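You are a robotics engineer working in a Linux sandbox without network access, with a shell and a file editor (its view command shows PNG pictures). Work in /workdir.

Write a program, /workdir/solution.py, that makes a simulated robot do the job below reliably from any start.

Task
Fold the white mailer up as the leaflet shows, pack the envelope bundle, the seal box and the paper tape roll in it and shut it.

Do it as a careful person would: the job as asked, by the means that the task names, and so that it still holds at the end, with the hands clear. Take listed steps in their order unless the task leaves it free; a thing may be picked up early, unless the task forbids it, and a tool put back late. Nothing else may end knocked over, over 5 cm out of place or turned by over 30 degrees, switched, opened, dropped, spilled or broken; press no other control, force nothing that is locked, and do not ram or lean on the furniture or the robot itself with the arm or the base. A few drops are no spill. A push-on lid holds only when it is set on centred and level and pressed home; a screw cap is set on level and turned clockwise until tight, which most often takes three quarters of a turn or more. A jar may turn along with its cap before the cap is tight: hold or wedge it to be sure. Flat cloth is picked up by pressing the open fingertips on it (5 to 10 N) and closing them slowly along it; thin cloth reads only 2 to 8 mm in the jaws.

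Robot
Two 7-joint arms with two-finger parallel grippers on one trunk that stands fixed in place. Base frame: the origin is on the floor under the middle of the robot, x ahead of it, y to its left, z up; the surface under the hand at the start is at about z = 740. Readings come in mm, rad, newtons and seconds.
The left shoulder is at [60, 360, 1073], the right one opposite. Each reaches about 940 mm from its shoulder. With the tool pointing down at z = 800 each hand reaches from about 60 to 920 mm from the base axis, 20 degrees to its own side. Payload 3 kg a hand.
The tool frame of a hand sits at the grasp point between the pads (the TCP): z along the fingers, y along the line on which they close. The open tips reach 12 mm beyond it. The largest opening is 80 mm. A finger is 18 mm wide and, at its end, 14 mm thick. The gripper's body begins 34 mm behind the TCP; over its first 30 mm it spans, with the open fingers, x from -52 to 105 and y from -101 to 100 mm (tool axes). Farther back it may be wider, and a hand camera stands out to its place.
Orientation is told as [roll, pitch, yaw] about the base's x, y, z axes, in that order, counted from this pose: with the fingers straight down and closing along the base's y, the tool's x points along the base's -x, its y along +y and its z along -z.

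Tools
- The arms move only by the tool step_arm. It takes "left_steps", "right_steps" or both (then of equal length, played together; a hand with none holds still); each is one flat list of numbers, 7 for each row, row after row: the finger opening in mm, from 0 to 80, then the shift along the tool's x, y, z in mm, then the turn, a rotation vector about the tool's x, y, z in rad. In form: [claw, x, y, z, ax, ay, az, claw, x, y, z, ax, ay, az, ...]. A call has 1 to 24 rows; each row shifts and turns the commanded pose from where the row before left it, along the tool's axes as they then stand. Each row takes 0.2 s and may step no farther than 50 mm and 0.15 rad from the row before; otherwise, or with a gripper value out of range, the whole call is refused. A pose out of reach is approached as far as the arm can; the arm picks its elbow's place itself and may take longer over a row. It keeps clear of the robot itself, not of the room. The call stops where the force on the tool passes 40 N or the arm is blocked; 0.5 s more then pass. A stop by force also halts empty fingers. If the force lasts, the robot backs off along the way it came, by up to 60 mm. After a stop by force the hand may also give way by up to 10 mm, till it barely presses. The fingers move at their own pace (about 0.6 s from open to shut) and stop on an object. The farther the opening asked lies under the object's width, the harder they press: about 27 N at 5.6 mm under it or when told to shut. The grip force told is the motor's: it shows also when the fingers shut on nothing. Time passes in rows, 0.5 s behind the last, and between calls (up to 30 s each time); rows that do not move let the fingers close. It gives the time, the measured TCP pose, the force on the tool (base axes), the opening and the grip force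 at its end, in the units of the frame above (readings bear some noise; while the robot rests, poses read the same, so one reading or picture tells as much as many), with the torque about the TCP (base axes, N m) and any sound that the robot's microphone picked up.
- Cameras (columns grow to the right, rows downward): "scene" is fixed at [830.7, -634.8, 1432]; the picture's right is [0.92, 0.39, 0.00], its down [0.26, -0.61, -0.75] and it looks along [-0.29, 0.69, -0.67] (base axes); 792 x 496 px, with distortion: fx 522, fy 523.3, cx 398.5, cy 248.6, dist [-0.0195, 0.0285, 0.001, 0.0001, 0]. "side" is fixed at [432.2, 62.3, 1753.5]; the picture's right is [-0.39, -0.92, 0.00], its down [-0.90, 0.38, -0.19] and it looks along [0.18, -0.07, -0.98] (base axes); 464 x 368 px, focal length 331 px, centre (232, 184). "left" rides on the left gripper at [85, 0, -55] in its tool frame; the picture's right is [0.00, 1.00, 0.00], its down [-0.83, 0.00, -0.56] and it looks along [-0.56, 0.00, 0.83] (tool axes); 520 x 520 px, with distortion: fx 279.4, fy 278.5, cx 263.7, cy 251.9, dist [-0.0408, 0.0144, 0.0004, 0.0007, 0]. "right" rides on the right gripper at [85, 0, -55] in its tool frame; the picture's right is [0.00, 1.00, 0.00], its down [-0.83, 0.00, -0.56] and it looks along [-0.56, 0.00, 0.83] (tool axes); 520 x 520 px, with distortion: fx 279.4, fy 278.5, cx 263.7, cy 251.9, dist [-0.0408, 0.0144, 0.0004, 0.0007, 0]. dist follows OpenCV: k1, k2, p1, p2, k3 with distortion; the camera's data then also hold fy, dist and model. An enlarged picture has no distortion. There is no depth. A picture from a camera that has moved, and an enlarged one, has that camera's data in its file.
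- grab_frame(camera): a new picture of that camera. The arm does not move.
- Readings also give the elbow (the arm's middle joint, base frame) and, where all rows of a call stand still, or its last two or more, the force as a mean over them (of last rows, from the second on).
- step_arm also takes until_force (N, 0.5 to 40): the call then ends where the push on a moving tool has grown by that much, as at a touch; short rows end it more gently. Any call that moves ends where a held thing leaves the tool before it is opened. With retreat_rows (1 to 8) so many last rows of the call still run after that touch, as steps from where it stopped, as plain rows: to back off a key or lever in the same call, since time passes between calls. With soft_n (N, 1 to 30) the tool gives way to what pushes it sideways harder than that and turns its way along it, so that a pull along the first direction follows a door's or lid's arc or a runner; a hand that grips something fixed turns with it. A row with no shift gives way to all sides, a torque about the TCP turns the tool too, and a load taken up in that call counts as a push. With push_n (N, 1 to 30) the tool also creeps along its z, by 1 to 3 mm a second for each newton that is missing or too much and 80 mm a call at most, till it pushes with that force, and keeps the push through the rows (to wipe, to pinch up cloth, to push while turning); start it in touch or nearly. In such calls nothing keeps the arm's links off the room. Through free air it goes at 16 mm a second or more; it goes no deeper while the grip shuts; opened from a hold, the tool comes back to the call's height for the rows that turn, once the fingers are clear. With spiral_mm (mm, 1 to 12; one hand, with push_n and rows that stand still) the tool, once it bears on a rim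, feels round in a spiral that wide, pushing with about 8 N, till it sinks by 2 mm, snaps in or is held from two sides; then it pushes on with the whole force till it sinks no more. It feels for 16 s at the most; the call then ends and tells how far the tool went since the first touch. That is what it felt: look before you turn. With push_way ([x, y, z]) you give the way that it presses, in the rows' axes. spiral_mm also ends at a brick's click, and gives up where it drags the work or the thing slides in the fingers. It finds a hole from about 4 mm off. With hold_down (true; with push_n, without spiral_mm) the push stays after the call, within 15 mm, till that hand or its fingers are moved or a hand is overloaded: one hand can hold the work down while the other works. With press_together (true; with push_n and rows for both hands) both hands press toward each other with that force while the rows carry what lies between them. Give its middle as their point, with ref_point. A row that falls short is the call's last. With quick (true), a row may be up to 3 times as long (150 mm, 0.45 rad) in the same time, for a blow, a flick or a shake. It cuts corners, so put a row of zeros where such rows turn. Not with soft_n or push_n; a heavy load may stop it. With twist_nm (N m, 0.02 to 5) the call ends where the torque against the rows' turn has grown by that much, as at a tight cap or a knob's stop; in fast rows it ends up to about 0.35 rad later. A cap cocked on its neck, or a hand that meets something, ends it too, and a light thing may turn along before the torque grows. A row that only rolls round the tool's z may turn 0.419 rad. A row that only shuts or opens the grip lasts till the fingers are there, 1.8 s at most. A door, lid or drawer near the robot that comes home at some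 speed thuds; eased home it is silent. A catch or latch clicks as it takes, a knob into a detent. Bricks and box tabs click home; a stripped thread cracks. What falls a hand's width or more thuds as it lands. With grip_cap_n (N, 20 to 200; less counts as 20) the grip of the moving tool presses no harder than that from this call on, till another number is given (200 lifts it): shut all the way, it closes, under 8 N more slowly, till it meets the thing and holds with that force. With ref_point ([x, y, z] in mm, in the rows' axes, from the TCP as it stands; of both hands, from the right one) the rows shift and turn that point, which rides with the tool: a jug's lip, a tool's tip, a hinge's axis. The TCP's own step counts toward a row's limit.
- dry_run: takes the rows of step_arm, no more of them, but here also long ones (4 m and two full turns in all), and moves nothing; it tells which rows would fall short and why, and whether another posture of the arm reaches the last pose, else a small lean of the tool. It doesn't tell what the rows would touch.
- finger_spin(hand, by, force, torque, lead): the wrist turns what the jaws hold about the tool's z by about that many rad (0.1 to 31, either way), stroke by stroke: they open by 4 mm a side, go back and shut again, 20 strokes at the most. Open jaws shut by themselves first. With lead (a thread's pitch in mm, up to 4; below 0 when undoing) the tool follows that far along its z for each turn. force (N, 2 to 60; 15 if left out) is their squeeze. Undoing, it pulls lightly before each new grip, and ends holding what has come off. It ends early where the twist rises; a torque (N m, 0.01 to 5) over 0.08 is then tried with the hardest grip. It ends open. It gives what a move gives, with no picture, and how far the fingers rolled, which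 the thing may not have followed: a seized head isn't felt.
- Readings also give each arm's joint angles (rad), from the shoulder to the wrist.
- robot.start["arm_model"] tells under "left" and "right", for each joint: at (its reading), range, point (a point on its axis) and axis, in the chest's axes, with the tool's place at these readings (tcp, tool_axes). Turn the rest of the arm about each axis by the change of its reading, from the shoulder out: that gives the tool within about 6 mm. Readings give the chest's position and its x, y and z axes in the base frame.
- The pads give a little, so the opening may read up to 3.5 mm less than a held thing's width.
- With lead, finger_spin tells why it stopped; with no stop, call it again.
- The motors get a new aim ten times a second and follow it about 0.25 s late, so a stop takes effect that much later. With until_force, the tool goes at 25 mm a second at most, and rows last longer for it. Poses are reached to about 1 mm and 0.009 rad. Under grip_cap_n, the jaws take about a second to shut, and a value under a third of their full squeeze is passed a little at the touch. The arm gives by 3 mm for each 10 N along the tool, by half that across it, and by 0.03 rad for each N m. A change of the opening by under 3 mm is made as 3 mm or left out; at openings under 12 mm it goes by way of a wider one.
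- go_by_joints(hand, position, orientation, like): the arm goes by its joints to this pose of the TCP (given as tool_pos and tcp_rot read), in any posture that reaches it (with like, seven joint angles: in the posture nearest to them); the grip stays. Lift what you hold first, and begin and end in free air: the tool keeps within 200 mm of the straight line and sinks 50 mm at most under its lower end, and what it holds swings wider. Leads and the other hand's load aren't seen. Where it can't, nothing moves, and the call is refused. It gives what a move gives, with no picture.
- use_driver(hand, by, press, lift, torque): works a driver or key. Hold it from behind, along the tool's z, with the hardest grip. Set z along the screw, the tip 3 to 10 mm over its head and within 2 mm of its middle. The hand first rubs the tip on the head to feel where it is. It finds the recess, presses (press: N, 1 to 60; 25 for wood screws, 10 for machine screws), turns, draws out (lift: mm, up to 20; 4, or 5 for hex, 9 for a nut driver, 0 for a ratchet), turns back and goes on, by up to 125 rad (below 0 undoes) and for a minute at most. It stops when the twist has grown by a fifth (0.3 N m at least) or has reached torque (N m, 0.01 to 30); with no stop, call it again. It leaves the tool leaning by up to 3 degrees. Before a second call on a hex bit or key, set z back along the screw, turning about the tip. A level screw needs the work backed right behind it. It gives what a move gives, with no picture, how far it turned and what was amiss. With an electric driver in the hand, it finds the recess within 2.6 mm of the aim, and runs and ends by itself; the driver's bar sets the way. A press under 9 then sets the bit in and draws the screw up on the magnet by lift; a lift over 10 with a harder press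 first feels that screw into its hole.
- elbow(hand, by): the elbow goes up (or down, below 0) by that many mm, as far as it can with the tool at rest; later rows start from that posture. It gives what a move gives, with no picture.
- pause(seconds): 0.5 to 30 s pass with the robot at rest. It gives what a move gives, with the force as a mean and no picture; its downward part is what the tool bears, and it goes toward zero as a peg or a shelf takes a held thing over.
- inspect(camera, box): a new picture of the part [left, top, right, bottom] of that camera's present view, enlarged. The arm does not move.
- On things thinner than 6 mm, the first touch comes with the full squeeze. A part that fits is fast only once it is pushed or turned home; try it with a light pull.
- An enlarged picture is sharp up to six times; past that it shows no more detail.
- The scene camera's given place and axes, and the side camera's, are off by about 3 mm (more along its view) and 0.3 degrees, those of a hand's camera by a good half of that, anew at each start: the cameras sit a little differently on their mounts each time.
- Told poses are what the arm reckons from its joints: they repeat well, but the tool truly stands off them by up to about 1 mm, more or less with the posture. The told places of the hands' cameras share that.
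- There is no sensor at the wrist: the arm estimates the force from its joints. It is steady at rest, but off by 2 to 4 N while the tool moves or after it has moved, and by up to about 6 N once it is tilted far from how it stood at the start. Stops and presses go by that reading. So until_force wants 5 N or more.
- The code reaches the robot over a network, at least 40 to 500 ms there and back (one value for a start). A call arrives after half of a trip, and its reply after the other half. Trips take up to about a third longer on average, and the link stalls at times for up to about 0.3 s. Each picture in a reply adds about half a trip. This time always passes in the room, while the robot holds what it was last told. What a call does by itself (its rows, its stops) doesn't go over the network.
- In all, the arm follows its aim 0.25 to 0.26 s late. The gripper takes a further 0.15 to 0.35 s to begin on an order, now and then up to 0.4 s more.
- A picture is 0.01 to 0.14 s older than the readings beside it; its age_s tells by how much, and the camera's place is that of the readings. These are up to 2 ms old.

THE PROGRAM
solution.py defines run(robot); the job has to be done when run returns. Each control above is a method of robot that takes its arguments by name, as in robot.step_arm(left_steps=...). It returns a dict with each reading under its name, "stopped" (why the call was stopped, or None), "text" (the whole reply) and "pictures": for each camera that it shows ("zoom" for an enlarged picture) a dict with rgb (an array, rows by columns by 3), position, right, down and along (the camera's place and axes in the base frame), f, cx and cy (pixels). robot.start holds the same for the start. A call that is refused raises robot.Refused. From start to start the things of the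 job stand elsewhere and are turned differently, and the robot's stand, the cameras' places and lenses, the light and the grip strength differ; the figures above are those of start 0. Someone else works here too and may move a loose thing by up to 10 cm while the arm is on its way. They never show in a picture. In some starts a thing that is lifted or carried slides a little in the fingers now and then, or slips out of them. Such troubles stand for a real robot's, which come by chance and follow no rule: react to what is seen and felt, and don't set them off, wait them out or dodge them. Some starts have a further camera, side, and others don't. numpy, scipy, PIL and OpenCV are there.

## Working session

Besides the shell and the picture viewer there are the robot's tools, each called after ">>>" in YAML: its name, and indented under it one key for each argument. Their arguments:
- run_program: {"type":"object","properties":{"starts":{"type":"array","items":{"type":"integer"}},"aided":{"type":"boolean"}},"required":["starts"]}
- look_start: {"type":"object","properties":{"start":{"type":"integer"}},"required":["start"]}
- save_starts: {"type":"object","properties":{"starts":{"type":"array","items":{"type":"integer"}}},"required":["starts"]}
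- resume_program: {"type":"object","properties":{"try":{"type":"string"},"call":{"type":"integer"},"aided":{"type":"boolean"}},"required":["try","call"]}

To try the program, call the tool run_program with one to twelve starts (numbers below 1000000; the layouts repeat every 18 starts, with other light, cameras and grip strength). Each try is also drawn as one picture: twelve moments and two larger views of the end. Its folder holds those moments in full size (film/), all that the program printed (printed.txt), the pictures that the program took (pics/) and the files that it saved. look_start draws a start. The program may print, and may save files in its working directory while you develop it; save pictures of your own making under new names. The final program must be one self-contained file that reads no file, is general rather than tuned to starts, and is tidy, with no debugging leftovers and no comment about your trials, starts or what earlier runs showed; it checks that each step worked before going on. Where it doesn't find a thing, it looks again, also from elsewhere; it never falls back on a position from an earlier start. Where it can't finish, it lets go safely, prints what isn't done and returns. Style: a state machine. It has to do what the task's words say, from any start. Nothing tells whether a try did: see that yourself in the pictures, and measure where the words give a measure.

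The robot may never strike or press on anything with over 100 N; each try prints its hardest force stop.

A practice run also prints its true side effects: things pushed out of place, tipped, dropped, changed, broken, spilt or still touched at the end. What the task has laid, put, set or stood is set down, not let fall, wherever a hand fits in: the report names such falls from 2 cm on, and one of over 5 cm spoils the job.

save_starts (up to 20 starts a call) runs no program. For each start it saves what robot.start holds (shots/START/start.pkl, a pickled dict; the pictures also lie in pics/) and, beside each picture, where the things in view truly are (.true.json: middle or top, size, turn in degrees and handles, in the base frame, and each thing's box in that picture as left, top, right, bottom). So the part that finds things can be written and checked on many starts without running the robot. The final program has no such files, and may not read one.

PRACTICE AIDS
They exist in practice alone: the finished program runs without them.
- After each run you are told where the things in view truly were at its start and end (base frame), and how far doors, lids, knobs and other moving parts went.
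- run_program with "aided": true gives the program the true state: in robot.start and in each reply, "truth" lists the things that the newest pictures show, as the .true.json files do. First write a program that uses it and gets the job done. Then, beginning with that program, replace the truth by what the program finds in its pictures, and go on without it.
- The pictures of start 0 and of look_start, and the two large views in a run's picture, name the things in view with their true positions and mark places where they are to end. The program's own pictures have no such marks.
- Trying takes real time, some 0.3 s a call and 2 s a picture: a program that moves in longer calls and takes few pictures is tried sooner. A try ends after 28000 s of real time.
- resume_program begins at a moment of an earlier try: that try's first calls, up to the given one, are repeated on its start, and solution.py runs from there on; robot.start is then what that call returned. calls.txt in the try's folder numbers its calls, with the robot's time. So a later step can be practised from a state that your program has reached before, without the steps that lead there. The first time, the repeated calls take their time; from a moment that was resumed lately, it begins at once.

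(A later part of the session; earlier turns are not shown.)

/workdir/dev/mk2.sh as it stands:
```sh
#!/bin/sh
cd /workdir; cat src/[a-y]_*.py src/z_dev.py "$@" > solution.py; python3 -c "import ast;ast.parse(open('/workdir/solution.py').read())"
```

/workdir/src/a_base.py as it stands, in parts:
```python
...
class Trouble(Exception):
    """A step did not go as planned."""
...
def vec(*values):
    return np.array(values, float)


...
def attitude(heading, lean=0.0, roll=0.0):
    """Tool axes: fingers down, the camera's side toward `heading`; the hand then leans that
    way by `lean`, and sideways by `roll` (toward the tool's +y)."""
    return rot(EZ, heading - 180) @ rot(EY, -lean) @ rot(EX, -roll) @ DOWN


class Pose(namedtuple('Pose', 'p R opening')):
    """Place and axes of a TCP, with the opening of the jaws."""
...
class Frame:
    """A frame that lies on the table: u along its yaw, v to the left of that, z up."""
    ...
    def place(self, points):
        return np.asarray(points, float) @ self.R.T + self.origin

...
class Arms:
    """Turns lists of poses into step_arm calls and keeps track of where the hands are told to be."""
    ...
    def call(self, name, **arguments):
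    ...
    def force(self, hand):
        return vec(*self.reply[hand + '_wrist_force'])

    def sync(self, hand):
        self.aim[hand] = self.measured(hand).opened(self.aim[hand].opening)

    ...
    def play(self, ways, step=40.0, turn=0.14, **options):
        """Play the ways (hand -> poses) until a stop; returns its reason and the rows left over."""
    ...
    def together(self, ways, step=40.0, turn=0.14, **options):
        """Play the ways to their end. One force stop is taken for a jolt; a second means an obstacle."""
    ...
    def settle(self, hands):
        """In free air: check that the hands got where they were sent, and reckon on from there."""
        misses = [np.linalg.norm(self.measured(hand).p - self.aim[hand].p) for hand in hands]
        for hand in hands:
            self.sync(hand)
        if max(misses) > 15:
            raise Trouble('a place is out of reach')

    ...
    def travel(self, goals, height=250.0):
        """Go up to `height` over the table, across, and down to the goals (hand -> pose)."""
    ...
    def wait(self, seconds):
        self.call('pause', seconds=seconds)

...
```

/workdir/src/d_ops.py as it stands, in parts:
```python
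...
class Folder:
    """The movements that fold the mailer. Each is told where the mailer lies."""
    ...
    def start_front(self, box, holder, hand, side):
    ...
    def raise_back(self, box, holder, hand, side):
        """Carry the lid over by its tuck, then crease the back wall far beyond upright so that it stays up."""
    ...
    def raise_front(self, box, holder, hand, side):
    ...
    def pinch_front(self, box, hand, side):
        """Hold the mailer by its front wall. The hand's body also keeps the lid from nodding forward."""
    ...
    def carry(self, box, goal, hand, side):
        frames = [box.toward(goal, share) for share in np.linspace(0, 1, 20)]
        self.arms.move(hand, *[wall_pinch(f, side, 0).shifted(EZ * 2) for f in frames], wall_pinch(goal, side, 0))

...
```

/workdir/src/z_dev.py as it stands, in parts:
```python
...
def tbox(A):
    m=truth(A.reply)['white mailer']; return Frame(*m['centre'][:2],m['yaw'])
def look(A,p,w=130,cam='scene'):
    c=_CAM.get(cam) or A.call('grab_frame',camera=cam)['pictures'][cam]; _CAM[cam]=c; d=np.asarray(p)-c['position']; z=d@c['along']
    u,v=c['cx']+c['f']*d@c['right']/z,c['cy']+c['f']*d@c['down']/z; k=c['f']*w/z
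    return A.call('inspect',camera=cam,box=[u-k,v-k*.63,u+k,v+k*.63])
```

```bash
cd /workdir && cat src/a_base.py src/b_model.py
```

```text
"""Fold the white mailer, pack the three things in it and shut it."""
import re
from collections import namedtuple

import cv2
import numpy as np
from scipy.spatial.transform import Rotation

EX, EY, EZ = np.eye(3)
HANDS = ('left', 'right')
TABLE = 740.0       # nominal height of the table top; the hands feel the exact one
TIP = 11.5          # from the TCP to the end of a finger
FINGER = 13.5       # a fingertip's thickness; it is 2 * HALF wide
HALF = 9.0
DOWN = np.diag([-1.0, 1.0, -1.0])


class Trouble(Exception):
    """A step did not go as planned."""


# ---------------------------------------------------------------- geometry

def vec(*values):
    return np.array(values, float)


def cos(degrees):
    return np.cos(np.radians(degrees))


def sin(degrees):
    return np.sin(np.radians(degrees))


def wrap(degrees):
    return (degrees + 180) % 360 - 180


def rot(axis, degrees):
    return Rotation.from_rotvec(np.asarray(axis, float) * np.radians(degrees)).as_matrix()


def rotvec(R):
    return Rotation.from_matrix(R).as_rotvec()


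def bearing(direction):
    return np.degrees(np.arctan2(direction[1], direction[0]))


def attitude(heading, lean=0.0, roll=0.0):
    """Tool axes: fingers down, the camera's side toward `heading`; the hand then leans that
    way by `lean`, and sideways by `roll` (toward the tool's +y)."""
    return rot(EZ, heading - 180) @ rot(EY, -lean) @ rot(EX, -roll) @ DOWN


class Pose(namedtuple('Pose', 'p R opening')):
    """Place and axes of a TCP, with the opening of the jaws."""

    def shifted(self, by):
        return self._replace(p=self.p + by)

    def opened(self, opening):
        return self._replace(opening=opening)

    def toward(self, other, share):
        turn = Rotation.from_rotvec(rotvec(self.R.T @ other.R) * share).as_matrix()
        return Pose(self.p + (other.p - self.p) * share, self.R @ turn, other.opening)


class Frame:
    """A frame that lies on the table: u along its yaw, v to the left of that, z up."""

    def __init__(self, x, y, yaw):
        self.origin = vec(x, y, TABLE)
        self.yaw = yaw
        self.R = rot(EZ, yaw)

    def place(self, points):
        return np.asarray(points, float) @ self.R.T + self.origin

    def local(self, points):
        return (np.asarray(points, float) - self.origin) @ self.R

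    def pose(self, point, R, opening, part=(0, 0, 0)):
        """The pose that puts `part` of the hand (tool axes) at `point` of this frame."""
        return Pose(self.place(vec(*point) - R @ vec(*part)), self.R @ R, opening)

    def toward(self, other, share):
        x, y, _ = self.origin + (other.origin - self.origin) * share
        return Frame(x, y, self.yaw + wrap(other.yaw - self.yaw) * share)


# ---------------------------------------------------------------- the arms

class Arms:
    """Turns lists of poses into step_arm calls and keeps track of where the hands are told to be."""

    def __init__(self, robot):
        self.robot = robot
        self.reply = robot.start
        self.aim = {hand: self.measured(hand) for hand in HANDS}

    def call(self, name, **arguments):
        try:
            reply = getattr(self.robot, name)(**arguments)
        except self.robot.Refused as refusal:
            raise Trouble(f'{name} was refused: {refusal}')
        if 'left_tool_pos' in reply:
            self.reply = reply
        return reply

    def measured(self, hand):
        R = Rotation.from_euler('xyz', self.reply[hand + '_tcp_rot']).as_matrix() @ DOWN
        return Pose(vec(*self.reply[hand + '_tool_pos']), R, float(np.clip(self.reply[hand + '_opening'], 0, 80)))

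    def force(self, hand):
        return vec(*self.reply[hand + '_wrist_force'])

    def sync(self, hand):
        self.aim[hand] = self.measured(hand).opened(self.aim[hand].opening)

    def _rows(self, hand, way, step, turn):
        rows, last = [], self.aim[hand]
        for pose in way:
            shift, angle = np.linalg.norm(pose.p - last.p), np.linalg.norm(rotvec(last.R.T @ pose.R))
            count = max(1, int(np.ceil(max(shift / step, angle / turn) - 1e-6)))
            rows += [last.toward(pose, (i + 1) / count) for i in range(count)]
            last = pose
        return rows

    def _steps(self, hand, rows):
        steps, last = [], self.aim[hand]
        for pose in rows:
            steps += [pose.opening, *last.R.T @ (pose.p - last.p), *rotvec(last.R.T @ pose.R)]
            last = pose
        return [float(value) for value in steps]

    def play(self, ways, step=40.0, turn=0.14, **options):
        """Play the ways (hand -> poses) until a stop; returns its reason and the rows left over."""
        rows = {hand: self._rows(hand, way, step, turn) for hand, way in ways.items()}
        count = max(map(len, rows.values()))
        rows = {hand: way + way[-1:] * (count - len(way)) for hand, way in rows.items()}
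        for first in range(0, count, 24):
            part = {hand: way[first:first + 24] for hand, way in rows.items()}
            reply = self.call('step_arm', **{hand + '_steps': self._steps(hand, part[hand]) for hand in part}, **options)
            if reply['stopped']:
                found = re.search(r'row (\d+)', reply['stopped'])
                at = min(first + (int(found.group(1)) - 1 if found else 0), count - 1)
                for hand, way in rows.items():
                    self.aim[hand] = self.measured(hand).opened(way[at].opening)
                return reply['stopped'], {hand: way[at:] for hand, way in rows.items()}
            for hand in part:
                self.aim[hand] = part[hand][-1]
        return None, None

    def together(self, ways, step=40.0, turn=0.14, **options):
        """Play the ways to their end. One force stop is taken for a jolt; a second means an obstacle."""
        jolts = 0
        for _ in range(12):
            stop, ways = self.play(ways, step, turn, **options)
            if not stop:
                return
            jolts += 'left the tool' not in stop
            if jolts > 1:
                break
        raise Trouble('a hand is blocked')

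    def move(self, hand, *way, **options):
        self.together({hand: list(way)}, **options)

    def settle(self, hands):
        """In free air: check that the hands got where they were sent, and reckon on from there."""
        misses = [np.linalg.norm(self.measured(hand).p - self.aim[hand].p) for hand in hands]
        for hand in hands:
            self.sync(hand)
        if max(misses) > 15:
            raise Trouble('a place is out of reach')

    def heading(self, hand, R):
        """The camera's bearing, counted within the range that this wrist can roll through."""
        lowest = 95 if hand == 'right' else -95
        return (bearing(R[:, 0]) - lowest) % 360 + lowest

    def travel(self, goals, height=250.0):
        """Go up to `height` over the table, across, and down to the goals (hand -> pose)."""
        stages = [{}, {}, {}]
        for hand, goal in goals.items():
            start = self.aim[hand]
            top0, top1 = (pose.shifted(EZ * max(0, TABLE + height - pose.p[2])) for pose in (start, goal))
            h0, h1 = self.heading(hand, start.R), self.heading(hand, goal.R)
            level0, level1 = top0._replace(R=rot(EZ, -h0) @ start.R), top1._replace(R=rot(EZ, -h1) @ goal.R)
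            across = []
            for share in (0.25, 0.5, 0.75, 1):
                pose = level0.toward(level1, share)
                across.append(pose._replace(R=rot(EZ, h0 + (h1 - h0) * share) @ pose.R))
            for stage, way in zip(stages, ([top0], across, [goal])):
                stage[hand] = way
        ways = {hand: [] for hand in goals}
        for stage in stages:
            rows = {}
            for hand, way in stage.items():
                kept, self.aim[hand] = self.aim[hand], (ways[hand] or [self.aim[hand]])[-1]
                rows[hand] = self._rows(hand, way, 45.0, 0.14)
                self.aim[hand] = kept
            count = max(map(len, rows.values()))
            for hand in rows:
                ways[hand] += rows[hand] + rows[hand][-1:] * (count - len(rows[hand]))
        self.together(ways, step=46.0, turn=0.145)
        self.settle(goals)
        self.together({hand: [goal] for hand, goal in goals.items()})

    def grip(self, hand, opening, **options):
        self.move(hand, self.aim[hand].opened(opening), **options)

    def wait(self, seconds):
        self.call('pause', seconds=seconds)

    def touch(self, hand, way, reach=12.0):
        """Feel along `way` until something is met; returns the pose of the touch, or None."""
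        stop, _ = self.play({hand: [self.aim[hand].shifted(way * reach)]}, step=1.5, until_force=6)
        if not stop:
            return None
        touched = self.aim[hand]
        self.play({hand: [touched.shifted(-way * 5)]})
        self.sync(hand)
        return touched

    def press(self, hand, newtons=17):
        """Press straight down with this hand and keep pressing."""
        pose = self.aim[hand]
        self.play({hand: [pose] * 3}, push_n=newtons, hold_down=True, push_way=[float(c) for c in -pose.R[2]])
        self.sync(hand)
        if self.force(hand)[2] < newtons / 2:
            raise Trouble('the holding hand does not bear on the card')

    def lift_off(self, hand):
        """End a press."""
        clear = self.aim[hand].shifted(EZ * 40)
        for _ in range(2):
            stop, _ = self.play({hand: [clear]})
            self.sync(hand)
            if not stop:
                break


# ---------------------------------------------------------------- the mailer's measures (mm)

CARD = 2.3
HALF_LENGTH, HALF_DEPTH = 83.3, 51.5    # the floor, to its creases
FRONT_HEIGHT, BACK_HEIGHT = 63.5, 63.1
LID_CHAIN = 219.5                       # back wall, lid and tuck end to end
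SIDE_CHAIN = 131.2                      # outer wall, rim and inner wall end to end
SIDE_HALF = 53.0
EAR_TIP = 126.9
INNER, RIM = 76.5, 64.15                # where a finished side has the crease of its inner wall
```

```bash
cd /workdir && cat src/d_ops.py src/z_dev.py dev/e20.py
```

```text
# ---------------------------------------------------------------- hand work on the mailer
# Poses are given in the mailer's frame: origin in the middle of its floor, v toward the lid.
# Headings: FRONT and BACK are -v and +v; a side is +1 or -1 along u.

FRONT, BACK = -90, 90
LEAD = (-HALF, 0, TIP)      # the fingertips' lower edge that faces away from the camera
HEEL = (HALF, 0, TIP)       # the one on the camera's side


def side_heading(side):
    return 0 if side > 0 else 180


def floor_hold(box, v, heading, lean):
    return box.pose((0, v, CARD + 4), attitude(heading, lean), 80, HEEL)


def side_hold(box, side):
    return box.pose((side * 180, 0, CARD + 4), attitude(side_heading(side), 18), 70, HEEL)


def wall_pinch(box, side, opening, wall=89.0, over=0.0):
    """Astride the front wall near one end, leaning away from the middle."""
    tilt = rot(EX, 90 - wall)
    point = vec(side * 54, -HALF_DEPTH, CARD / 2) + tilt @ vec(0, 0, 45 + over)
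    return box.pose(point, tilt @ attitude(side_heading(side), 20), opening)


def flap_push(box, u, way, length, angle, lean, lap=0.0, deep=11.0):
    """Behind a flap that is hinged on the floor's front (way -1) or back (+1) edge and stands at `angle`."""
    R = attitude(way * BACK, lean)
    along, outer = vec(0, way * cos(angle), sin(angle)), vec(0, way * sin(angle), -cos(angle))
    edge = vec(u, way * HALF_DEPTH, 0) + CARD / 2 * (EZ + outer) + (length - lap) * along
    return box.pose(edge + deep * (R[:, 2] if angle + lean < 90 else -along), R, 6, LEAD)


def side_push(box, side, u, v, z, opening, roll=0.0, pad=False):
    """The inner finger's lower edge (its pad's, with `pad`) at this place, the jaws closing along u."""
    part = (0, side * (opening / 2 + (0 if pad else FINGER)), TIP)
    return box.pose((side * u, v, z), attitude(FRONT, 0, -side * roll), opening, part)


def ear_push(box, side, u, v, z, yaw, lean):
    return box.pose((side * u, v, z), attitude(FRONT + side * yaw, lean), 80, (0, side * (40 + FINGER / 2), TIP))


# The way of the inner fingertip round an ear's crease: u, v, z, yaw and lean of the hand.
FRONT_EAR_WAY = [(112, -84, 36, 0, 0), (113, -62, 36, 0, 0), (112, -46, 36, 0, 0), (108, -33, 36, 0, 0),
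                 (99, -24, 36, 0, 0), (86, -20, 36, 0, 0), (72, -20, 36, 0, 0), (61, -24, 36, 0, 0),
                 (56, -27, 36, 0, 0)]
BACK_EAR_WAY = [(124, 84, 35, 62, 37), (121, 70, 35, 60, 37), (118, 57, 37, 50, 35), (116, 44, 37, 35, 35),
                (110, 31, 38, 18, 34), (99, 22, 39, 5, 32), (84, 18, 39, 0, 31), (68, 19, 39, 0, 30),
                (58, 25, 39, 0, 30), (54, 28, 39, 0, 30)]


class Folder:
    """The movements that fold the mailer. Each is told where the mailer lies."""

    def __init__(self, arms):
        self.arms = arms

    def feel_table(self, hand, pose):
        """`pose` has the fingertips on the nominal table; returns how much higher the real one is."""
        self.arms.move(hand, pose.shifted(EZ * 6), step=20)
        touched = self.arms.touch(hand, -EZ, 14)
        if touched is None or abs(touched.p[2] - pose.p[2]) > 5:
            raise Trouble('the table is not where it should be')
        return touched.p[2] - pose.p[2]

    # Sliding the flat blank: a fingertip in each of two opposite inside corners of its outline.

    def corner(self, box, corner, gap, z=0.0):
        R = attitude(180)
        clear = [HALF * abs(axis @ R[:, 0]) + FINGER * abs(axis @ R[:, 1]) + gap for axis in box.R.T[:2]]
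        point = vec(corner[0] * (EAR_TIP + clear[0]), corner[1] * (SIDE_HALF + clear[1]), z + TIP)
        return Pose(box.place(point), R, 0)

    def slide(self, box, goal, corners):
        arms = self.arms
        arms.travel({hand: self.corner(box, corners[hand], 7, 25) for hand in HANDS}, 120)
        level = {hand: self.feel_table(hand, self.corner(box, corners[hand], 7)) + 0.5 for hand in HANDS}

        def both(frames, gap, up=0.0):
            return {hand: [self.corner(f, corners[hand], gap, level[hand] + up) for f in frames] for hand in HANDS}

        arms.together(both([box], 7))
        arms.together(both([box], 0.8), step=2)
        count = 2 + int(np.linalg.norm(goal.origin - box.origin) / 8 + abs(wrap(goal.yaw - box.yaw)) / 3)
        arms.together(both([box.toward(goal, share) for share in np.linspace(0, 1, count)], 0.8))
        arms.together(both([goal], 5), step=3)
        arms.together(both([goal], 5, 40))

    # A flat flap is started by friction: a fingertip presses on its cut edge and carries it up a little.

    def start_flap(self, hand, at, length, lap):
        """`at(distance from the hinge, height)` gives the pose. Leaves the fingertip on the table, before the edge."""
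        level = self.feel_table(hand, at(length + 9, 0)) + 0.2

        def arc(angle, lap):
            return at((length - lap) * cos(angle), level + (length - lap) * sin(angle))

        self.arms.move(hand, arc(0, -9), arc(0, lap(0)), step=4)
        self.arms.move(hand, *[arc(angle, lap(angle)) for angle in np.linspace(0, 32, 13)[1:]])
        self.arms.move(hand, arc(32, -12), arc(16, -16), arc(2, -14), step=15)
        return level

    def start_lid(self, box, holder, hand):
        def at(distance, height):
            return box.pose((0, HALF_DEPTH + distance, height), attitude(BACK), 30, LEAD)

        self.arms.travel({holder: floor_hold(box, -10, FRONT, 0), hand: at(LID_CHAIN + 9, 25)}, 120)
        self.arms.press(holder)
        self.start_flap(hand, at, LID_CHAIN, lambda angle: 6)
        self.arms.lift_off(holder)

    def start_front(self, box, holder, hand, side):
        def at(distance, height):
            return box.pose((side * 36, -HALF_DEPTH - distance, height), attitude(FRONT), 6, LEAD)

        self.arms.travel({holder: floor_hold(box, 32, BACK, 12), hand: at(FRONT_HEIGHT + 9, 25)}, 100)
        self.arms.press(holder)
        self.start_flap(hand, at, FRONT_HEIGHT, lambda angle: 9)
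        self.arms.lift_off(holder)

    def raise_back(self, box, holder, hand, side):
        """Carry the lid over by its tuck, then crease the back wall far beyond upright so that it stays up."""
        arms, u = self.arms, side * 30

        def tuck(angle):
            lean, lap = np.interp(angle, (25, 70), (0, 38)), np.interp(angle, (3, 25, 60), (4, 3.5, 2))
            return flap_push(box, u, 1, LID_CHAIN, angle, lean, lap, 10)

        def wall(angle):
            return flap_push(box, u, 1, BACK_HEIGHT, angle, np.interp(angle, (92, 130), (38, 28)))

        def behind(v, z, lean=38):
            return box.pose((u, v, z), attitude(BACK, lean), 6, LEAD)

        outside = behind(HALF_DEPTH + LID_CHAIN + 11, 0, 0)
        arms.travel({holder: side_hold(box, side), hand: outside.shifted(EZ * 25)}, 100)
        level = self.feel_table(hand, outside) + 0.5
        arms.press(holder, 18)
        arms.move(hand, outside.shifted(EZ * level), behind(HALF_DEPTH + LID_CHAIN - 4, level, 0), step=4)
        arms.move(hand, *map(tuck, np.linspace(4, 135, 46)))
        arms.wait(2)
        arms.move(hand, *map(tuck, np.linspace(130, 62, 10)), behind(150, 58), behind(85, 55))
        arms.move(hand, wall(92), step=8)
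        arms.move(hand, *map(wall, np.linspace(95, 135, 8)), *map(wall, np.linspace(137, 156, 12)))
        arms.wait(12)
        arms.move(hand, *map(wall, np.linspace(150, 92, 8)), behind(130, 55), behind(200, 70, 20))
        arms.lift_off(holder)

    def raise_front(self, box, holder, hand, side):
        arms, u = self.arms, side * 36

        def wall(angle):
            lean = np.interp(angle, (40, 90, 130), (0, 22, 33))
            return flap_push(box, u, -1, FRONT_HEIGHT, angle, lean, np.interp(angle, (10, 55), (5, 0)))

        outside = box.pose((u, -HALF_DEPTH - FRONT_HEIGHT - 11, 0), attitude(FRONT), 6, LEAD)
        arms.travel({holder: side_hold(box, side), hand: outside.shifted(EZ * 25)})
        level = self.feel_table(hand, outside) + 0.5
        arms.press(holder, 18)
        arms.move(hand, outside.shifted(EZ * level), wall(10), step=4)
        arms.move(hand, *map(wall, np.linspace(14, 135, 28)), *map(wall, np.linspace(137, 146, 8)))
        arms.wait(12)
        arms.move(hand, *map(wall, np.linspace(140, 65, 8)))
        arms.lift_off(holder)

    def pinch_front(self, box, hand, side):
        """Hold the mailer by its front wall. The hand's body also keeps the lid from nodding forward."""
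        arms = self.arms
        arms.travel({hand: wall_pinch(box, side, 50, 76, 50)})
        arms.move(hand, wall_pinch(box, side, 50, 76), wall_pinch(box, side, 20), step=15, turn=0.06)
        arms.grip(hand, 0)
        if not 1 < arms.measured(hand).opening < 5:
            raise Trouble('the front wall is not between the fingers')

    def let_go_front(self, box, hand, side):
        self.arms.grip(hand, 50)
        self.arms.move(hand, wall_pinch(box, side, 50, 76), wall_pinch(box, side, 50, 76, 50), turn=0.08)

    def carry(self, box, goal, hand, side):
        frames = [box.toward(goal, share) for share in np.linspace(0, 1, 20)]
        self.arms.move(hand, *[wall_pinch(f, side, 0).shifted(EZ * 2) for f in frames], wall_pinch(goal, side, 0))

    def fold_ear(self, box, hand, side, way):
        """Crease an ear far inward, so that it springs back to a right angle."""
        poses = [ear_push(box, side, *point) for point in way]
        if way is BACK_EAR_WAY:
            approach = [ear_push(box, side, 165, v, *way[0][2:]) for v in (20, way[0][1])]
        else:
            approach = [poses[0].shifted(EZ * 45)]
        self.arms.travel({hand: approach[0]}, 130)
        self.arms.move(hand, *approach, poses[0], step=20)
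        self.arms.move(hand, *poses, step=9, turn=0.12)
        self.arms.wait(3)
        self.arms.move(hand, *poses[:2:-1], poses[3].shifted(EZ * 45), step=14)

    def start_side(self, box, hand, side):
        def at(distance, height):
            return side_push(box, side, HALF_LENGTH + distance, -34, height, 0)

        self.arms.travel({hand: at(SIDE_CHAIN + 9, 25)}, 130)
        return self.start_flap(hand, at, SIDE_CHAIN, lambda angle: 5 + angle / 10)

    def roll_side(self, box, hand, side, level):
        """Carry the side up by its tab and over the ears, until both its walls lie between the jaws."""
        arms = self.arms

        def at(u, z, opening=0, roll=0.0, pad=False):
            return side_push(box, side, u, -9, z, opening, roll, pad)

        def rising(angle):
            radius = np.interp(angle, (0, 90), (132, 126))
            return at(HALF_LENGTH + radius * cos(angle), max(level, radius * sin(angle) - 9), np.interp(angle, (45, 65), (0, 80)))

        def over(angle):
            radius = np.interp(angle, (90, 180), (53, 50))
            u = np.interp(angle, (90, 180), (84, 77)) + radius * cos(angle)
            return at(u, 65 + radius * sin(angle), 80, np.interp(angle, (110, 170), (0, 15)))

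        arms.move(hand, at(231, level + 0.5), step=20)
        arms.move(hand, at(216, level + 0.5), step=4)
        arms.move(hand, *map(rising, [*range(5, 46, 5), *np.linspace(47.5, 65, 8), *range(70, 91, 5)]))
        arms.move(hand, *map(over, range(95, 166, 5)))
        arms.move(hand, self.inner_wall(box, side, 178, 80), step=4)
        arms.move(hand, *[self.inner_wall(box, side, 180, opening) for opening in (72, 64, 56)],
                  *[self.inner_wall(box, side, angle) for angle in range(180, 201, 5)])

    @staticmethod
    def inner_wall(box, side, angle, opening=None):
        """The inner finger on the inner wall, which points at `angle`; the outer one on the outer wall."""
        u = INNER + 37 * cos(angle) - CARD / 2 * abs(sin(angle))
        z = RIM + 37 * sin(angle) + CARD / 2 * abs(cos(angle))
        roll = np.interp(angle, (180, 235), (15, 0))
        return side_push(box, side, u, -9, z, opening or (85.2 - u) / cos(roll), roll, True)


# ======== DEV
import builtins
np.set_printoptions(precision=1,suppress=True,linewidth=200)
_log=open('log.txt','w')
def log(*a): builtins.print(*a,file=_log,flush=True)
_call=Arms.call; _N=[0]; _CAM={}; VERB=[True]
def truth(r):
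    return {t['name'].replace('white mailer ',''):t for t in r.get('truth',[])}
def tline(r):
    T=truth(r); m=T.get('white mailer')
    return f"{m and (m['centre'],m['yaw'],m['tilt'])} "+' '.join(f"{''.join(w[0] for w in n.split())}={t['now']:.0f}" for n,t in sorted(T.items()) if 'now' in t and abs(t['now'])>1.5)
def _dcall(self,name,**k):
    r=_call(self,name,**k); _N[0]+=1
    if 'left_tool_pos' in r and name in('step_arm','pause') and VERB[0]:
        import sys
        f=sys._getframe(1); names=[]
        while f:
            if type(f.f_locals.get('self')).__name__ not in('Arms','NoneType') and f.f_code.co_name not in('<lambda>','<dictcomp>','<listcomp>'): names.append(f'{f.f_code.co_name}:{f.f_lineno}')
            f=f.f_back
        hs=[h for h in HANDS if h+'_steps' in k]
        log(f"[{_N[0]}] {r['time_s']:.0f}s {names[0] if names else ''} "+' '.join(f"{h[0].upper()}{vec(*r[h+'_tool_pos']).round().astype(int)}F{vec(*r[h+'_wrist_force']).round().astype(int)}o{r[h+'_opening']:.0f}" for h in hs),'|',tline(r),('STOP '+r['stopped'][:110]) if r['stopped'] and 'as much as was asked' not in r['stopped'] else '',[l for l in r['text'].split('\n') if 'click' in l or 'thud' in l or 'sound' in l] or '')
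    return r
Arms.call=_dcall
def tbox(A):
    m=truth(A.reply)['white mailer']; return Frame(*m['centre'][:2],m['yaw'])
def look(A,p,w=130,cam='scene'):
    c=_CAM.get(cam) or A.call('grab_frame',camera=cam)['pictures'][cam]; _CAM[cam]=c; d=np.asarray(p)-c['position']; z=d@c['along']
    u,v=c['cx']+c['f']*d@c['right']/z,c['cy']+c['f']*d@c['down']/z; k=c['f']*w/z
    return A.call('inspect',camera=cam,box=[u-k,v-k*.63,u+k,v+k*.63])
def run(robot):
    A=Arms(robot); W=Folder(A); B=tbox(A)
    A.call('grab_frame',camera='side')
    G=Frame(590,50,180)
    W.slide(B,G,{'left':(-1,1),'right':(1,-1)} if 0 else {'left':(-1,-1),'right':(1,1)})
    F,K,side='left','right',1
    W.start_lid(tbox(A),F,K)
    W.start_front(tbox(A),K,F,side)
    W.raise_back(tbox(A),F,K,side)
    W.raise_front(tbox(A),K,F,side)
    A.travel({K:Pose(vec(500,-350,990),attitude(180),80)})
    A.call('grab_frame',camera='side'); B=tbox(A)
    W.pinch_front(B,F,-1); G=Frame(560,0,-90); W.carry(B,G,F,-1); look(A,G.place((0,0,80)),220); A.wait(1)
```

```bash
cd /workdir && cat dev/geo.py dev/chk.py dev/cam.py dev/mont.py dev/L
```

```text
import numpy as np
from scipy.spatial.transform import Rotation as Rot
def rot(axis,d): a=np.asarray(axis,float); return Rot.from_rotvec(a/np.linalg.norm(a)*np.radians(d)).as_matrix()
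def arc(c,r,a0,a1,n=5): return [(c[0]+r*np.cos(t),c[1]+r*np.sin(t)) for t in np.radians(np.linspace(a0,a1,n))]
def panels():
    P={'floor':(None,None,None,[(-83.3,-51.5),(83.3,-51.5),(83.3,51.5),(-83.3,51.5)]),
       'fw':('floor',(0,-51.5),(-1,0),[(-80.5,-51.5),(80.5,-51.5),(80.5,-115)]+arc((0,-115),11,0,180,7)+[(-80.5,-115)]),
       'bw':('floor',(0,51.5),(1,0),[(-80.5,51.5),(80.5,51.5),(80.5,114.6),(-80.5,114.6)]),
       'l':('bw',(0,114.6),(1,0),[(-73,114.6),(73,114.6),(73,214.2),(-73,214.2)]),
       'tf':('l',(0,214.2),(1,0),[(-67.5,214.2),(67.5,214.2)]+arc((45.5,249),22,0,90)+arc((-45.5,249),22,90,180))}
    ear=[(3.5,0),(3.5,43),(7,47),(45.5,47),(60,22),(61.5,0)]
    for n,s in (('r',1),('l',-1)):
        ax=(0,-s)
        P[n+'fe']=('fw',(s*79.9,0),ax,[(s*(79.9+l),-51.5-h) for h,l in ear])
        P[n+'be']=('bw',(s*79.9,0),ax,[(s*(79.9+l),51.5+h) for h,l in ear])
        P[n+'ow']=('floor',(s*83.3,0),ax,[(s*83.3,-53),(s*146.3,-53),(s*146.3,53),(s*83.3,53)])
        P[n+'wt']=(n+'ow',(s*146.3,0),ax,[(s*146.3,-53),(s*153.1,-53),(s*153.1,53),(s*146.3,53)])
        P[n+'iw']=(n+'wt',(s*153.1,0),ax,[(s*u,v) for u,v in [(153.1,-49),(214.5,-45.5),(214.5,-9.5),(217.5,-9.5),(217.5,9.5),(214.5,9.5),(214.5,45.5),(153.1,49)]])
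        P[n+'lw']=('l',(s*72,0),ax,[(s*u,v) for u,v in [(72,117),(92,122),(110,134),(122,147),(126.5,159),(126.5,188.5),(73,207.5)]])
    return P
PAN=panels()
def poses(A):
    T={}
    for n,(par,pt,ax,poly) in PAN.items():
        if par is None: T[n]=(np.eye(3),np.zeros(3)); continue
        R=rot((*ax,0),A.get(n,0)); c=np.array((*pt,1.15)); Rp,tp=T[par]
        T[n]=(Rp@R,Rp@(c-R@c)+tp)
    return T
def polys(A):
    T=poses(A); return {n:np.array([(*p,1.15) for p in PAN[n][3]])@T[n][0].T+T[n][1] for n in PAN}
import sys; sys.path.insert(0,'/workdir/dev')
from geo import *
from PIL import Image,ImageDraw
from scipy.spatial import ConvexHull,cKDTree
EX,EY,EZ=np.eye(3)
def V(*a): return np.array(a,float)
def unit(v): return np.asarray(v,float)/np.linalg.norm(v)
def frame(z,x):
    z=unit(z); x=unit(np.asarray(x,float)-z*np.dot(x,z)); return np.column_stack([x,np.cross(z,x),z])
def loft(*secs):
    return np.array([(x,y,z) for z,x0,x1,y0,y1 in secs for x in (x0,x1) for y in (y0,y1)],float)
def parts(o):
    P={}
    for n,s in (('+',1),('-',-1)):
        P['tip'+n]=loft((11.5,-9,9,s*o/2,s*(o/2+13.5)),(-7.5,-9,9,s*o/2,s*(o/2+13.5)))
        P['fin'+n]=loft((-7.5,-9,9,s*o/2,s*(o/2+13.5)),(-24,-10.5,10.5,s*o/2,s*(o/2+24.5)),(-36,-10.5,10.5,s*o/2,s*(o/2+24.5)))
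    P['body']=loft((-35,-20,20,-101,101),(-95,-32,32,-101,101),(-112,-32,32,-90,90))
    P['box']=loft((-47,-52,-20,-16.5,16.5),(-85,-52,-20,-16.5,16.5))
    P['cam']=loft((-50,75,108,-22,22),(-85,75,108,-22,22))
    P['brk']=loft((-55,20,80,-12,12),(-80,20,80,-12,12))
    P['wrist']=np.array([(45*np.cos(t),45*np.sin(t),z) for t in np.arange(12)*np.pi/6 for z in (-112,-260)])
    return P
def hand(p,R,o): return {n:v@R.T+p for n,v in parts(o).items()}
def slab(poly):
    n=unit(np.cross(poly[1]-poly[0],poly[2]-poly[1])); return np.vstack([poly+1.15*n,poly-1.15*n])
def dist(A,B):
    # Gilbert's algorithm on convex point sets; 0 when they overlap
    w=A[0]-B[0]
    W=[w]
    from scipy.optimize import nnls
    for i in range(60):
        s=A[np.argmin(A@w)]-B[np.argmax(B@w)]
        if w@w-w@s<1e-2*np.sqrt(w@w)+1e-9: break
        W.append(s); M=np.array(W).T
        x,_=nnls(np.vstack([M,1e4*np.ones(len(W))]),V(0,0,0,1e4)); w=M@x/x.sum(); W=[q for q,k in zip(W,x) if k>1e-9]
        if w@w<1e-4: return 0.
    return float(np.sqrt(w@w))
def pairs(H,G,lim):
    out=[]
    for a,A in H.items():
        for b,B in G.items():
            if np.linalg.norm(np.maximum(0,np.maximum(A.min(0)-B.max(0),B.min(0)-A.max(0))))>lim: continue
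            d=dist(A,B)
            if d<lim: out.append((round(d,1),a,b))
    return sorted(out)
def report(tag,A,hs,lim=8):
    G={n:slab(p) for n,p in polys(A).items()}; Hs=[hand(*h) for h in hs]; s=tag+':'
    for i,H in enumerate(Hs):
        s+=f' | h{i} '+' '.join(f'{a}/{b}={d}' for d,a,b in pairs(H,G,lim)[:6])
        s+=''.join(f' {a}/table={v[:,2].min():.0f}' for a,v in H.items() if v[:,2].min()<22 and a[:3] not in('tip','fin'))
    if len(Hs)>1: s+=' | hh '+' '.join(f'{a}/{b}={d}' for d,a,b in pairs(*Hs,25)[:3])
    print(s)
def draw(A,hs,views=((EX,EY),(EX,EZ),(EY,EZ)),S=.9,W=440,H=380):
    im=Image.new('RGB',(W*len(views),H),'white'); D=ImageDraw.Draw(im)
    for k,(a,b) in enumerate(views):
        px=lambda p:(k*W+W/2+S*(p@a),(H*.6 if b[2]<.5 else H-20)-S*(p@b))
        for p in polys(A).values(): D.polygon([px(q) for q in p],outline='black')
        for h,c in zip(hs,('red','blue')):
            for v in hand(*h).values():
                q=np.array([px(t) for t in v]); D.polygon([tuple(t) for t in q[ConvexHull(q).vertices]],outline=c)
    return im
def sheet(ims,f='/workdir/pics/m.png'): Image.fromarray(np.vstack([np.array(i) for i in ims])).save(f)
import json, numpy as np, cv2
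from PIL import Image
def load(png):
    c=json.load(open(png[:-4]+'.json'))
    for k in ('position','right','down','along','dist'):
        if k in c: c[k]=np.array(c[k],float)
    c['rgb']=np.array(Image.open(png).convert('RGB'))
    return c
def project(c,P):
    P=np.asarray(P,float)-c['position']
    z=P@c['along']; x=P@c['right']/z; y=P@c['down']/z
    if 'dist' in c:
        k1,k2,p1,p2,k3=c['dist']; r2=x*x+y*y; g=1+k1*r2+k2*r2*r2+k3*r2**3
        x,y=x*g+2*p1*x*y+p2*(r2+2*x*x), y*g+p1*(r2+2*y*y)+2*p2*x*y
    return np.stack([c['cx']+c['f']*x,c['cy']+c.get('fy',c['f'])*y],-1)
def ortho(c,O,U,V,ur,vr,s):
    u=np.arange(ur[0],ur[1],1/s); v=np.arange(vr[1],vr[0],-1/s)
    P=np.asarray(O,float)+u[None,:,None]*np.asarray(U)+v[:,None,None]*np.asarray(V)
    p=project(c,P).astype(np.float32)
    h,w=c['rgb'].shape[:2]
    ok=(p[...,0]>1)&(p[...,0]<w-2)&(p[...,1]>1)&(p[...,1]<h-2)
    return cv2.remap(c['rgb'],p[...,0]-.5,p[...,1]-.5,cv2.INTER_CUBIC),ok
import sys,glob
from PIL import Image,ImageDraw
d=sorted(glob.glob('/workdir/runs/*'))[-1]
pat=sys.argv[1] if len(sys.argv)>1 else '*zoom'
if len(sys.argv)>2: d=glob.glob('/workdir/runs/'+sys.argv[2]+'*')[0]
fs=sorted(glob.glob(f'{d}/pics/{pat}.png')); 
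if len(sys.argv)>3: fs=fs[int(sys.argv[3]):]
ims=[Image.open(f).convert('RGB') for f in fs]
n=len(ims); c=1 if n==1 else 2 if n<=4 else 3 if n<=12 else 4; w=min(792,1500//c); H=max(int(w*i.height/i.width) for i in ims)
M=Image.new('RGB',(c*w,-(-n//c)*H))
for i,(im,f) in enumerate(zip(ims,fs)):
    im=im.resize((w,int(w*im.height/im.width)),Image.LANCZOS); ImageDraw.Draw(im).text((4,4),f.split('/')[-1],fill='yellow'); M.paste(im,(i%c*w,i//c*H))
M.save('/workdir/pics/m.png')
#!/bin/sh
d=$(ls -d /workdir/runs/* | tail -1); date; echo $d; cat $d/log.txt $d/printed.txt 2>/dev/null | tail -${1:-100}
```

View /workdir/start0/pics/000_scene.png

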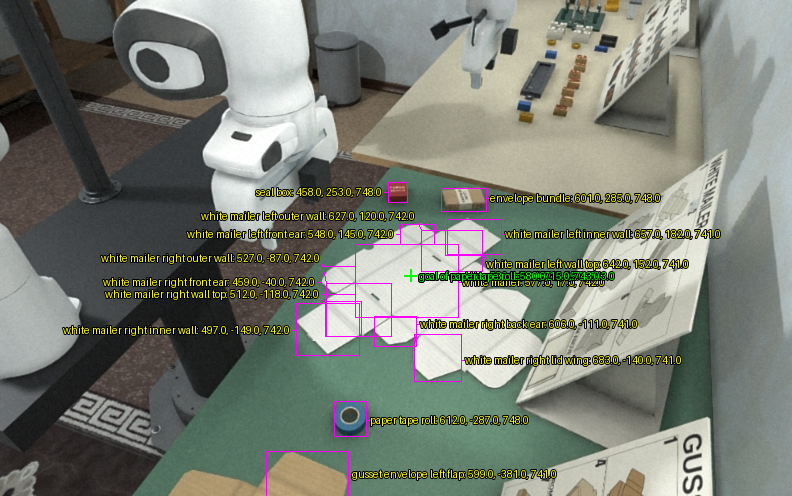

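```bash
cd /workdir && dev/L 40; ls pics | head -50; ls runs; cat dev/c5.py; cat shots/0/pics/000_scene.true.json | head -c 3500
```

```text
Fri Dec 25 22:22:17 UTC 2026
/workdir/runs/030_start0
[4] 5s feel_table:323 L[576 184 757]F[1 0 0]o0 | ([577.0, 17.0, 742.0], -116.0, 0)   
[5] 7s feel_table:324 L[576 184 752]F[2 0 0]o0 | ([577.0, 17.0, 742.0], -116.0, 0)   
[6] 8s feel_table:324 L[576 184 756]F[ 2  0 -1]o0 | ([577.0, 17.0, 742.0], -116.0, 0)   
[7] 9s feel_table:323 R[ 578 -150  757]F[-2  3  1]o0 | ([577.0, 17.0, 742.0], -116.0, 0)   
[8] 11s feel_table:324 R[ 578 -150  751]F[-1  3  1]o0 | ([577.0, 17.0, 742.0], -116.0, 0)   
[9] 12s feel_table:324 R[ 578 -150  757]F[-1  3 -2]o0 | ([577.0, 17.0, 742.0], -116.0, 0)   
[10] 13s slide:345 L[576 185 752]F[1 0 0]o0 R[ 578 -150  752]F[-2  3  1]o0 | ([577.0, 17.0, 742.0], -116.0, 0)   
[11] 15s slide:346 L[578 176 752]F[1 1 0]o0 R[ 574 -142  752]F[-1  0  1]o0 | ([577.0, 17.0, 741.0], -116.0, 0)   
[12] 20s slide:348 L[717 132 752]F[2 0 0]o0 R[460 -39 752]F[-2  2  0]o0 | ([590.0, 47.0, 742.0], -173.0, 0)   
[13] 22s slide:348 L[724 121 752]F[2 1 0]o0 R[454 -24 752]F[-5  0  4]o10 | ([589.0, 51.0, 742.0], -179.0, 0)  STOP stopped in row 3 (right hand): the force on the tool passed its limit at 40 N (the readings are from after the 
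[14] 22s slide:348 L[727 117 752]F[0 0 0]o0 R[454 -17 752]F[-3  0  1]o0 | ([590.0, 51.0, 742.0], 180.0, 0)   
[15] 24s slide:349 L[731 122 752]F[1 1 0]o0 R[449 -21 752]F[-2  2  1]o0 | ([590.0, 51.0, 742.0], 180.0, 0)   
[16] 25s slide:350 L[731 123 791]F[ 0 -1  0]o0 R[449 -21 792]F[ 0  4 -1]o0 | ([590.0, 51.0, 742.0], 180.0, 0)   
[17] 30s start_lid:370 L[590  52 757]F[1 0 1]o80 R[ 590 -238  777]F[-2  1  1]o30 | ([590.0, 51.0, 742.0], 180.0, 0)   
[18] 31s start_lid:370 L[590  52 758]F[1 1 1]o80 R[ 591 -238  777]F[-2  0  2]o30 | ([590.0, 51.0, 742.0], 180.0, 0)   
[19] 32s start_lid:371 L[591  51 754]F[-5  4 18]o80 | ([590.0, 51.0, 741.0], 180.0, 0)   
[20] 33s feel_table:323 R[ 590 -238  758]F[-2  1  2]o30 | ([591.0, 51.0, 741.0], 180.0, 0)   
[21] 35s feel_table:324 R[ 590 -238  752]F[-2  0  2]o30 | ([591.0, 51.0, 741.0], 180.0, 0)   
[22] 36s feel_table:324 R[ 590 -238  757]F[-1  0 -1]o30 | ([591.0, 51.0, 741.0], 180.0, 0)   
[23] 38s start_flap:361 R[ 591 -229  752]F[ -2 -12   2]o30 | ([591.0, 51.0, 741.0], 180.0, 0)   
[24] 41s start_flap:362 R[ 590 -190  864]F[-2  1  0]o30 | ([591.0, 52.0, 741.0], 180.0, 0) l=4  
[25] 44s start_flap:363 R[ 591 -242  759]F[-1  3  2]o30 | ([591.0, 52.0, 741.0], 180.0, 0) l=4  
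[26] 45s start_lid:373 L[590  52 787]F[ 2  1 -1]o80 | ([591.0, 52.0, 742.0], 180.0, 0) l=4  
[27] 48s start_front:379 L[555 185 776]F[ 0  1 -1]o5 R[590  27 758]F[-2  3  1]o80 | ([591.0, 52.0, 742.0], 180.0, 0) l=4  
[28] 49s start_front:379 L[555 185 776]F[2 1 0]o5 R[592  26 760]F[-2  3  1]o80 | ([591.0, 52.0, 742.0], 180.0, 0) l=4  
[29] 50s start_front:380 R[591  26 756]F[-2  1  1]o80 | ([591.0, 52.0, 741.0], 180.0, 0) l=4 STOP stopped in row 2 (right hand): the force on the tool passed its limit at 40 N (the readings are from after the 
Traceback (most recent call last):
  File "solution.py", line 535, in run
    W.start_front(tbox(A),K,F,side)
    ~~~~~~~~~~~~~^^^^^^^^^^^^^^^^^^
  File "solution.py", line 380, in start_front
    self.arms.press(holder)
    ~~~~~~~~~~~~~~~^^^^^^^^
  File "solution.py", line 236, in press
    raise Trouble('the holding hand does not bear on the card')
<run_path>.Trouble: the holding hand does not bear on the card
blank.png
hand.png
leaf.png
m.png
map.png
scenes0.png
scenes1.png
scenes2.png
002_start7
003_start7
004_start2
005_start0
006_start0
007_start0
008_start0
009_start2
010_start2
011_start5
012_start5
013_start5
014_start5
015_start5
016_start5
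017_start2
018_start2
019_start2
020_start5
021_start5
022_start5
023_start5
024_start5
025_start5
026_start5
027_start5
028_start5
029_start5
030_start0
from chk import *
rad=np.radians; deg=np.degrees; TZ=0
class B:
    R=np.eye(3)
    P=staticmethod(lambda p:p)
exec(open('/workdir/dev/ops.py').read())
for (u,lean,z,v) in ((55,18,42,-12),(52,22,46,-9),(54,22,46,-9)):
    Hh=pinch_pose(B,-u,-1,lean,2.3,z=z,wall=89)
    S=lambda u,z,o=0,t=0,pad=False:side_pose(B,1,u,z,v,o,t,pad)
    ar=lambda a:S(np.interp(a,(90,180),(84,77))+np.interp(a,(90,180),(53,50))*cs(a)[0],65+np.interp(a,(90,180),(53,50))*cs(a)[1],80,np.interp(a,(110,170),(0,15)))
    def fin(a,o=None,r=37):
        u,z=76.5+r*cs(a)[0]-1.15*abs(cs(a)[1]),64.15+r*cs(a)[1]+1.15*abs(cs(a)[0]); t=np.interp(a,(180,235),(15,0))
        return S(u,z,o or (85.2-u)/cs(t)[0],t,True)
    A={'fw':89,'bw':85,'l':8,'rbe':88,'rfe':88,'lbe':90,'lfe':90,'low':90,'lwt':90,'liw':90}
    print(u,lean,z,v); report('H',A,[Hh],8)
    for n,K in [(a,ar(a)) for a in (90,120,150,165)]+[(a,fin(a)) for a in (180,210,235,270)]:
        H1,H2=hand(*K),hand(*Hh); G={n:slab(p) for n,p in polys(A).items() if n in('l','rlw','tf','fw','bw')}
        print('  ',n,K[0].round(),pairs(H1,H2,25)[:3],pairs(H1,G,10)[:3])
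{"time_s": 0.0, "things": [{"name": "white mailer", "centre": [577.0, 17.0, 742.0], "size": [166.0, 103.0, 3.0], "yaw": -116.0, "tilt": 0, "foot_top_z": [740.0, 743.0], "box": [355, 244, 458, 317]}, {"name": "envelope bundle", "centre": [601.0, 285.0, 748.0], "size": [56.0, 87.0, 17.0], "yaw": -61.0, "tilt": 0, "foot_top_z": [740.0, 757.0], "box": [441, 188, 486, 211]}, {"name": "white mailer inside", "top": [580.0, 15.0, 743.0], "size": [122.0, 76.0], "yaw": -116.0}, {"name": "seal box", "centre": [458.0, 253.0, 748.0], "size": [40.0, 52.0, 16.0], "yaw": 26.0, "tilt": 0, "foot_top_z": [740.0, 756.0], "box": [388, 182, 407, 202]}, {"name": "paper tape roll", "centre": [612.0, -287.0, 748.0], "size": [46.0, 46.0, 16.0], "yaw": 27.0, "tilt": 0, "foot_top_z": [740.0, 756.0], "box": [334, 401, 366, 436]}, {"name": "white mailer right inner wall", "centre": [497.0, -149.0, 742.0], "handles": [[487.0, -170.0, 742.0]], "moves": "turns", "axis": [-0.9, 0.44, 0.0], "pivot": [510.0, -121.0, 742.0], "now": -0.0, "shut_open": [90.0, 0.0], "box": [296, 303, 359, 355]}, {"name": "white mailer right wall top", "centre": [512.0, -118.0, 742.0], "moves": "turns", "axis": [-0.9, 0.44, 0.0], "pivot": [513.0, -115.0, 742.0], "now": -0.0, "shut_open": [90.0, 0.0], "box": [325, 301, 361, 336]}, {"name": "white mailer right outer wall", "centre": [527.0, -87.0, 742.0], "moves": "turns", "axis": [-0.9, 0.44, 0.0], "pivot": [541.0, -58.0, 742.0], "now": -0.0, "shut_open": [90.0, 0.0], "box": [326, 283, 391, 336]}, {"name": "white mailer left inner wall", "centre": [657.0, 182.0, 741.0], "handles": [[667.0, 203.0, 741.0]], "moves": "turns", "axis": [0.9, -0.44, 0.0], "pivot": [644.0, 155.0, 741.0], "now": -0.0, "shut_open": [90.0, 0.0], "box": [447, 219, 501, 254]}, {"name": "white mailer right back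 ear", "centre": [606.0, -111.0, 741.0], "handles": [[595.0, -125.0, 741.0]], "moves": "turns", "axis": [-0.9, 0.44, 0.0], "pivot": [617.0, -92.0, 741.0], "now": 0.0, "shut_open": [90.0, 0.0], "box": [374, 316, 416, 346]}, {"name": "white mailer left wall top", "centre": [642.0, 152.0, 741.0], "moves": "turns", "axis": [0.9, -0.44, 0.0], "pivot": [641.0, 149.0, 741.0], "now": -0.0, "shut_open": [90.0, 0.0], "box": [445, 230, 482, 255]}, {"name": "white mailer right front ear", "centre": [459.0, -40.0, 742.0], "handles": [[455.0, -57.0, 742.0]], "moves": "turns", "axis": [-0.9, 0.44, 0.0], "pivot": [467.0, -19.0, 742.0], "now": 0.0, "shut_open": [90.0, 0.0], "box": [321, 266, 355, 294]}, {"name": "white mailer left front ear", "centre": [548.0, 145.0, 742.0], "handles": [[559.0, 158.0, 742.0]], "moves": "turns", "axis": [0.9, -0.44, 0.0], "pivot": [536.0, 125.0, 742.0], "now": -0.0, "shut_open": [90.0, 0.0], "box": [400, 224, 434, 244]}, {"name": "white mailer right lid wing", "centre": [683.0, -140.0, 741.0], "handles": [[682.0, -165.0, 741.0]], "moves": "turns", "axis": [-0.9, 0.44, 0.0], "pivot": [692.0, -119.0, 741.0], "now": 0.0, "shut_open": [90.0, 0.0], "box": [414, 334, 461, 381]}, {"name": "gusset envelope left flap", "centre": [599.0, -381.0, 741.0], "handles": [[599.0, -368.0, 741.0]], "moves": "turns", "axis": [1.0, 0.0, 0.0], "pivot": [599.0, -400.0, 741.0], "now": -0.0, "shut_open": [90.0, 0.0], "box": [266, 451, 348, 501]}, {"name": "white mailer left outer wall", "centre": [627.0, 120.0, 742.0], "moves": "turns", "axis": [0.9, -0.44, 0.0], "pivot": [613.0, 92.0, 742.0], "now": -0.0, "shut_open": [90.0, 0.0], "box": [421, 230, 482, 271]}]}
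```

```bash
cd /workdir && python3 - <<'E'
import re
s=open('src/a_base.py').read()
s=s.replace("""        self.together(ways, step=46.0, turn=0.145)
        self.settle(goals)
        self.together({hand: [goal] for hand, goal in goals.items()})
""","""        self.together({hand: way + way[-1:] * 3 for hand, way in ways.items()}, step=46.0, turn=0.145)
        self.settle(goals)
        self.together({hand: [goal] for hand, goal in goals.items()})
""")
s=s.replace("""        pose = self.aim[hand]
        self.play({hand: [pose] * 3}, push_n=newtons, hold_down=True, push_way=[float(c) for c in -pose.R[2]])
        self.sync(hand)
        if self.force(hand)[2] < newtons / 2:
            raise Trouble('the holding hand does not bear on the card')
""","""        for _ in range(4):
            pose = self.aim[hand]
            stop, _ = self.play({hand: [pose] * 3}, push_n=newtons, hold_down=True, push_way=[float(c) for c in -pose.R[2]])
            self.sync(hand)
            if not stop and self.force(hand)[2] > newtons / 2:
                return
        raise Trouble('the holding hand does not bear on the card')
""")
open('src/a_base.py','w').write(s)
E
cat > dev/e21.py <<'E'
def run(robot):
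    A=Arms(robot); W=Folder(A)
    A.call('grab_frame',camera='side')
    F,K,side='left','right',1
    W.start_front(tbox(A),K,F,side)
    W.raise_back(tbox(A),F,K,side)
    W.raise_front(tbox(A),K,F,side)
    A.travel({K:Pose(vec(500,-350,990),attitude(180),80)})
    A.call('grab_frame',camera='side'); B=tbox(A)
    W.pinch_front(B,F,-1); G=Frame(560,0,-90); W.carry(B,G,F,-1); look(A,G.place((0,0,80)),220); A.wait(1)
E
dev/mk2.sh dev/e21.py
```

```text
(no output)
```

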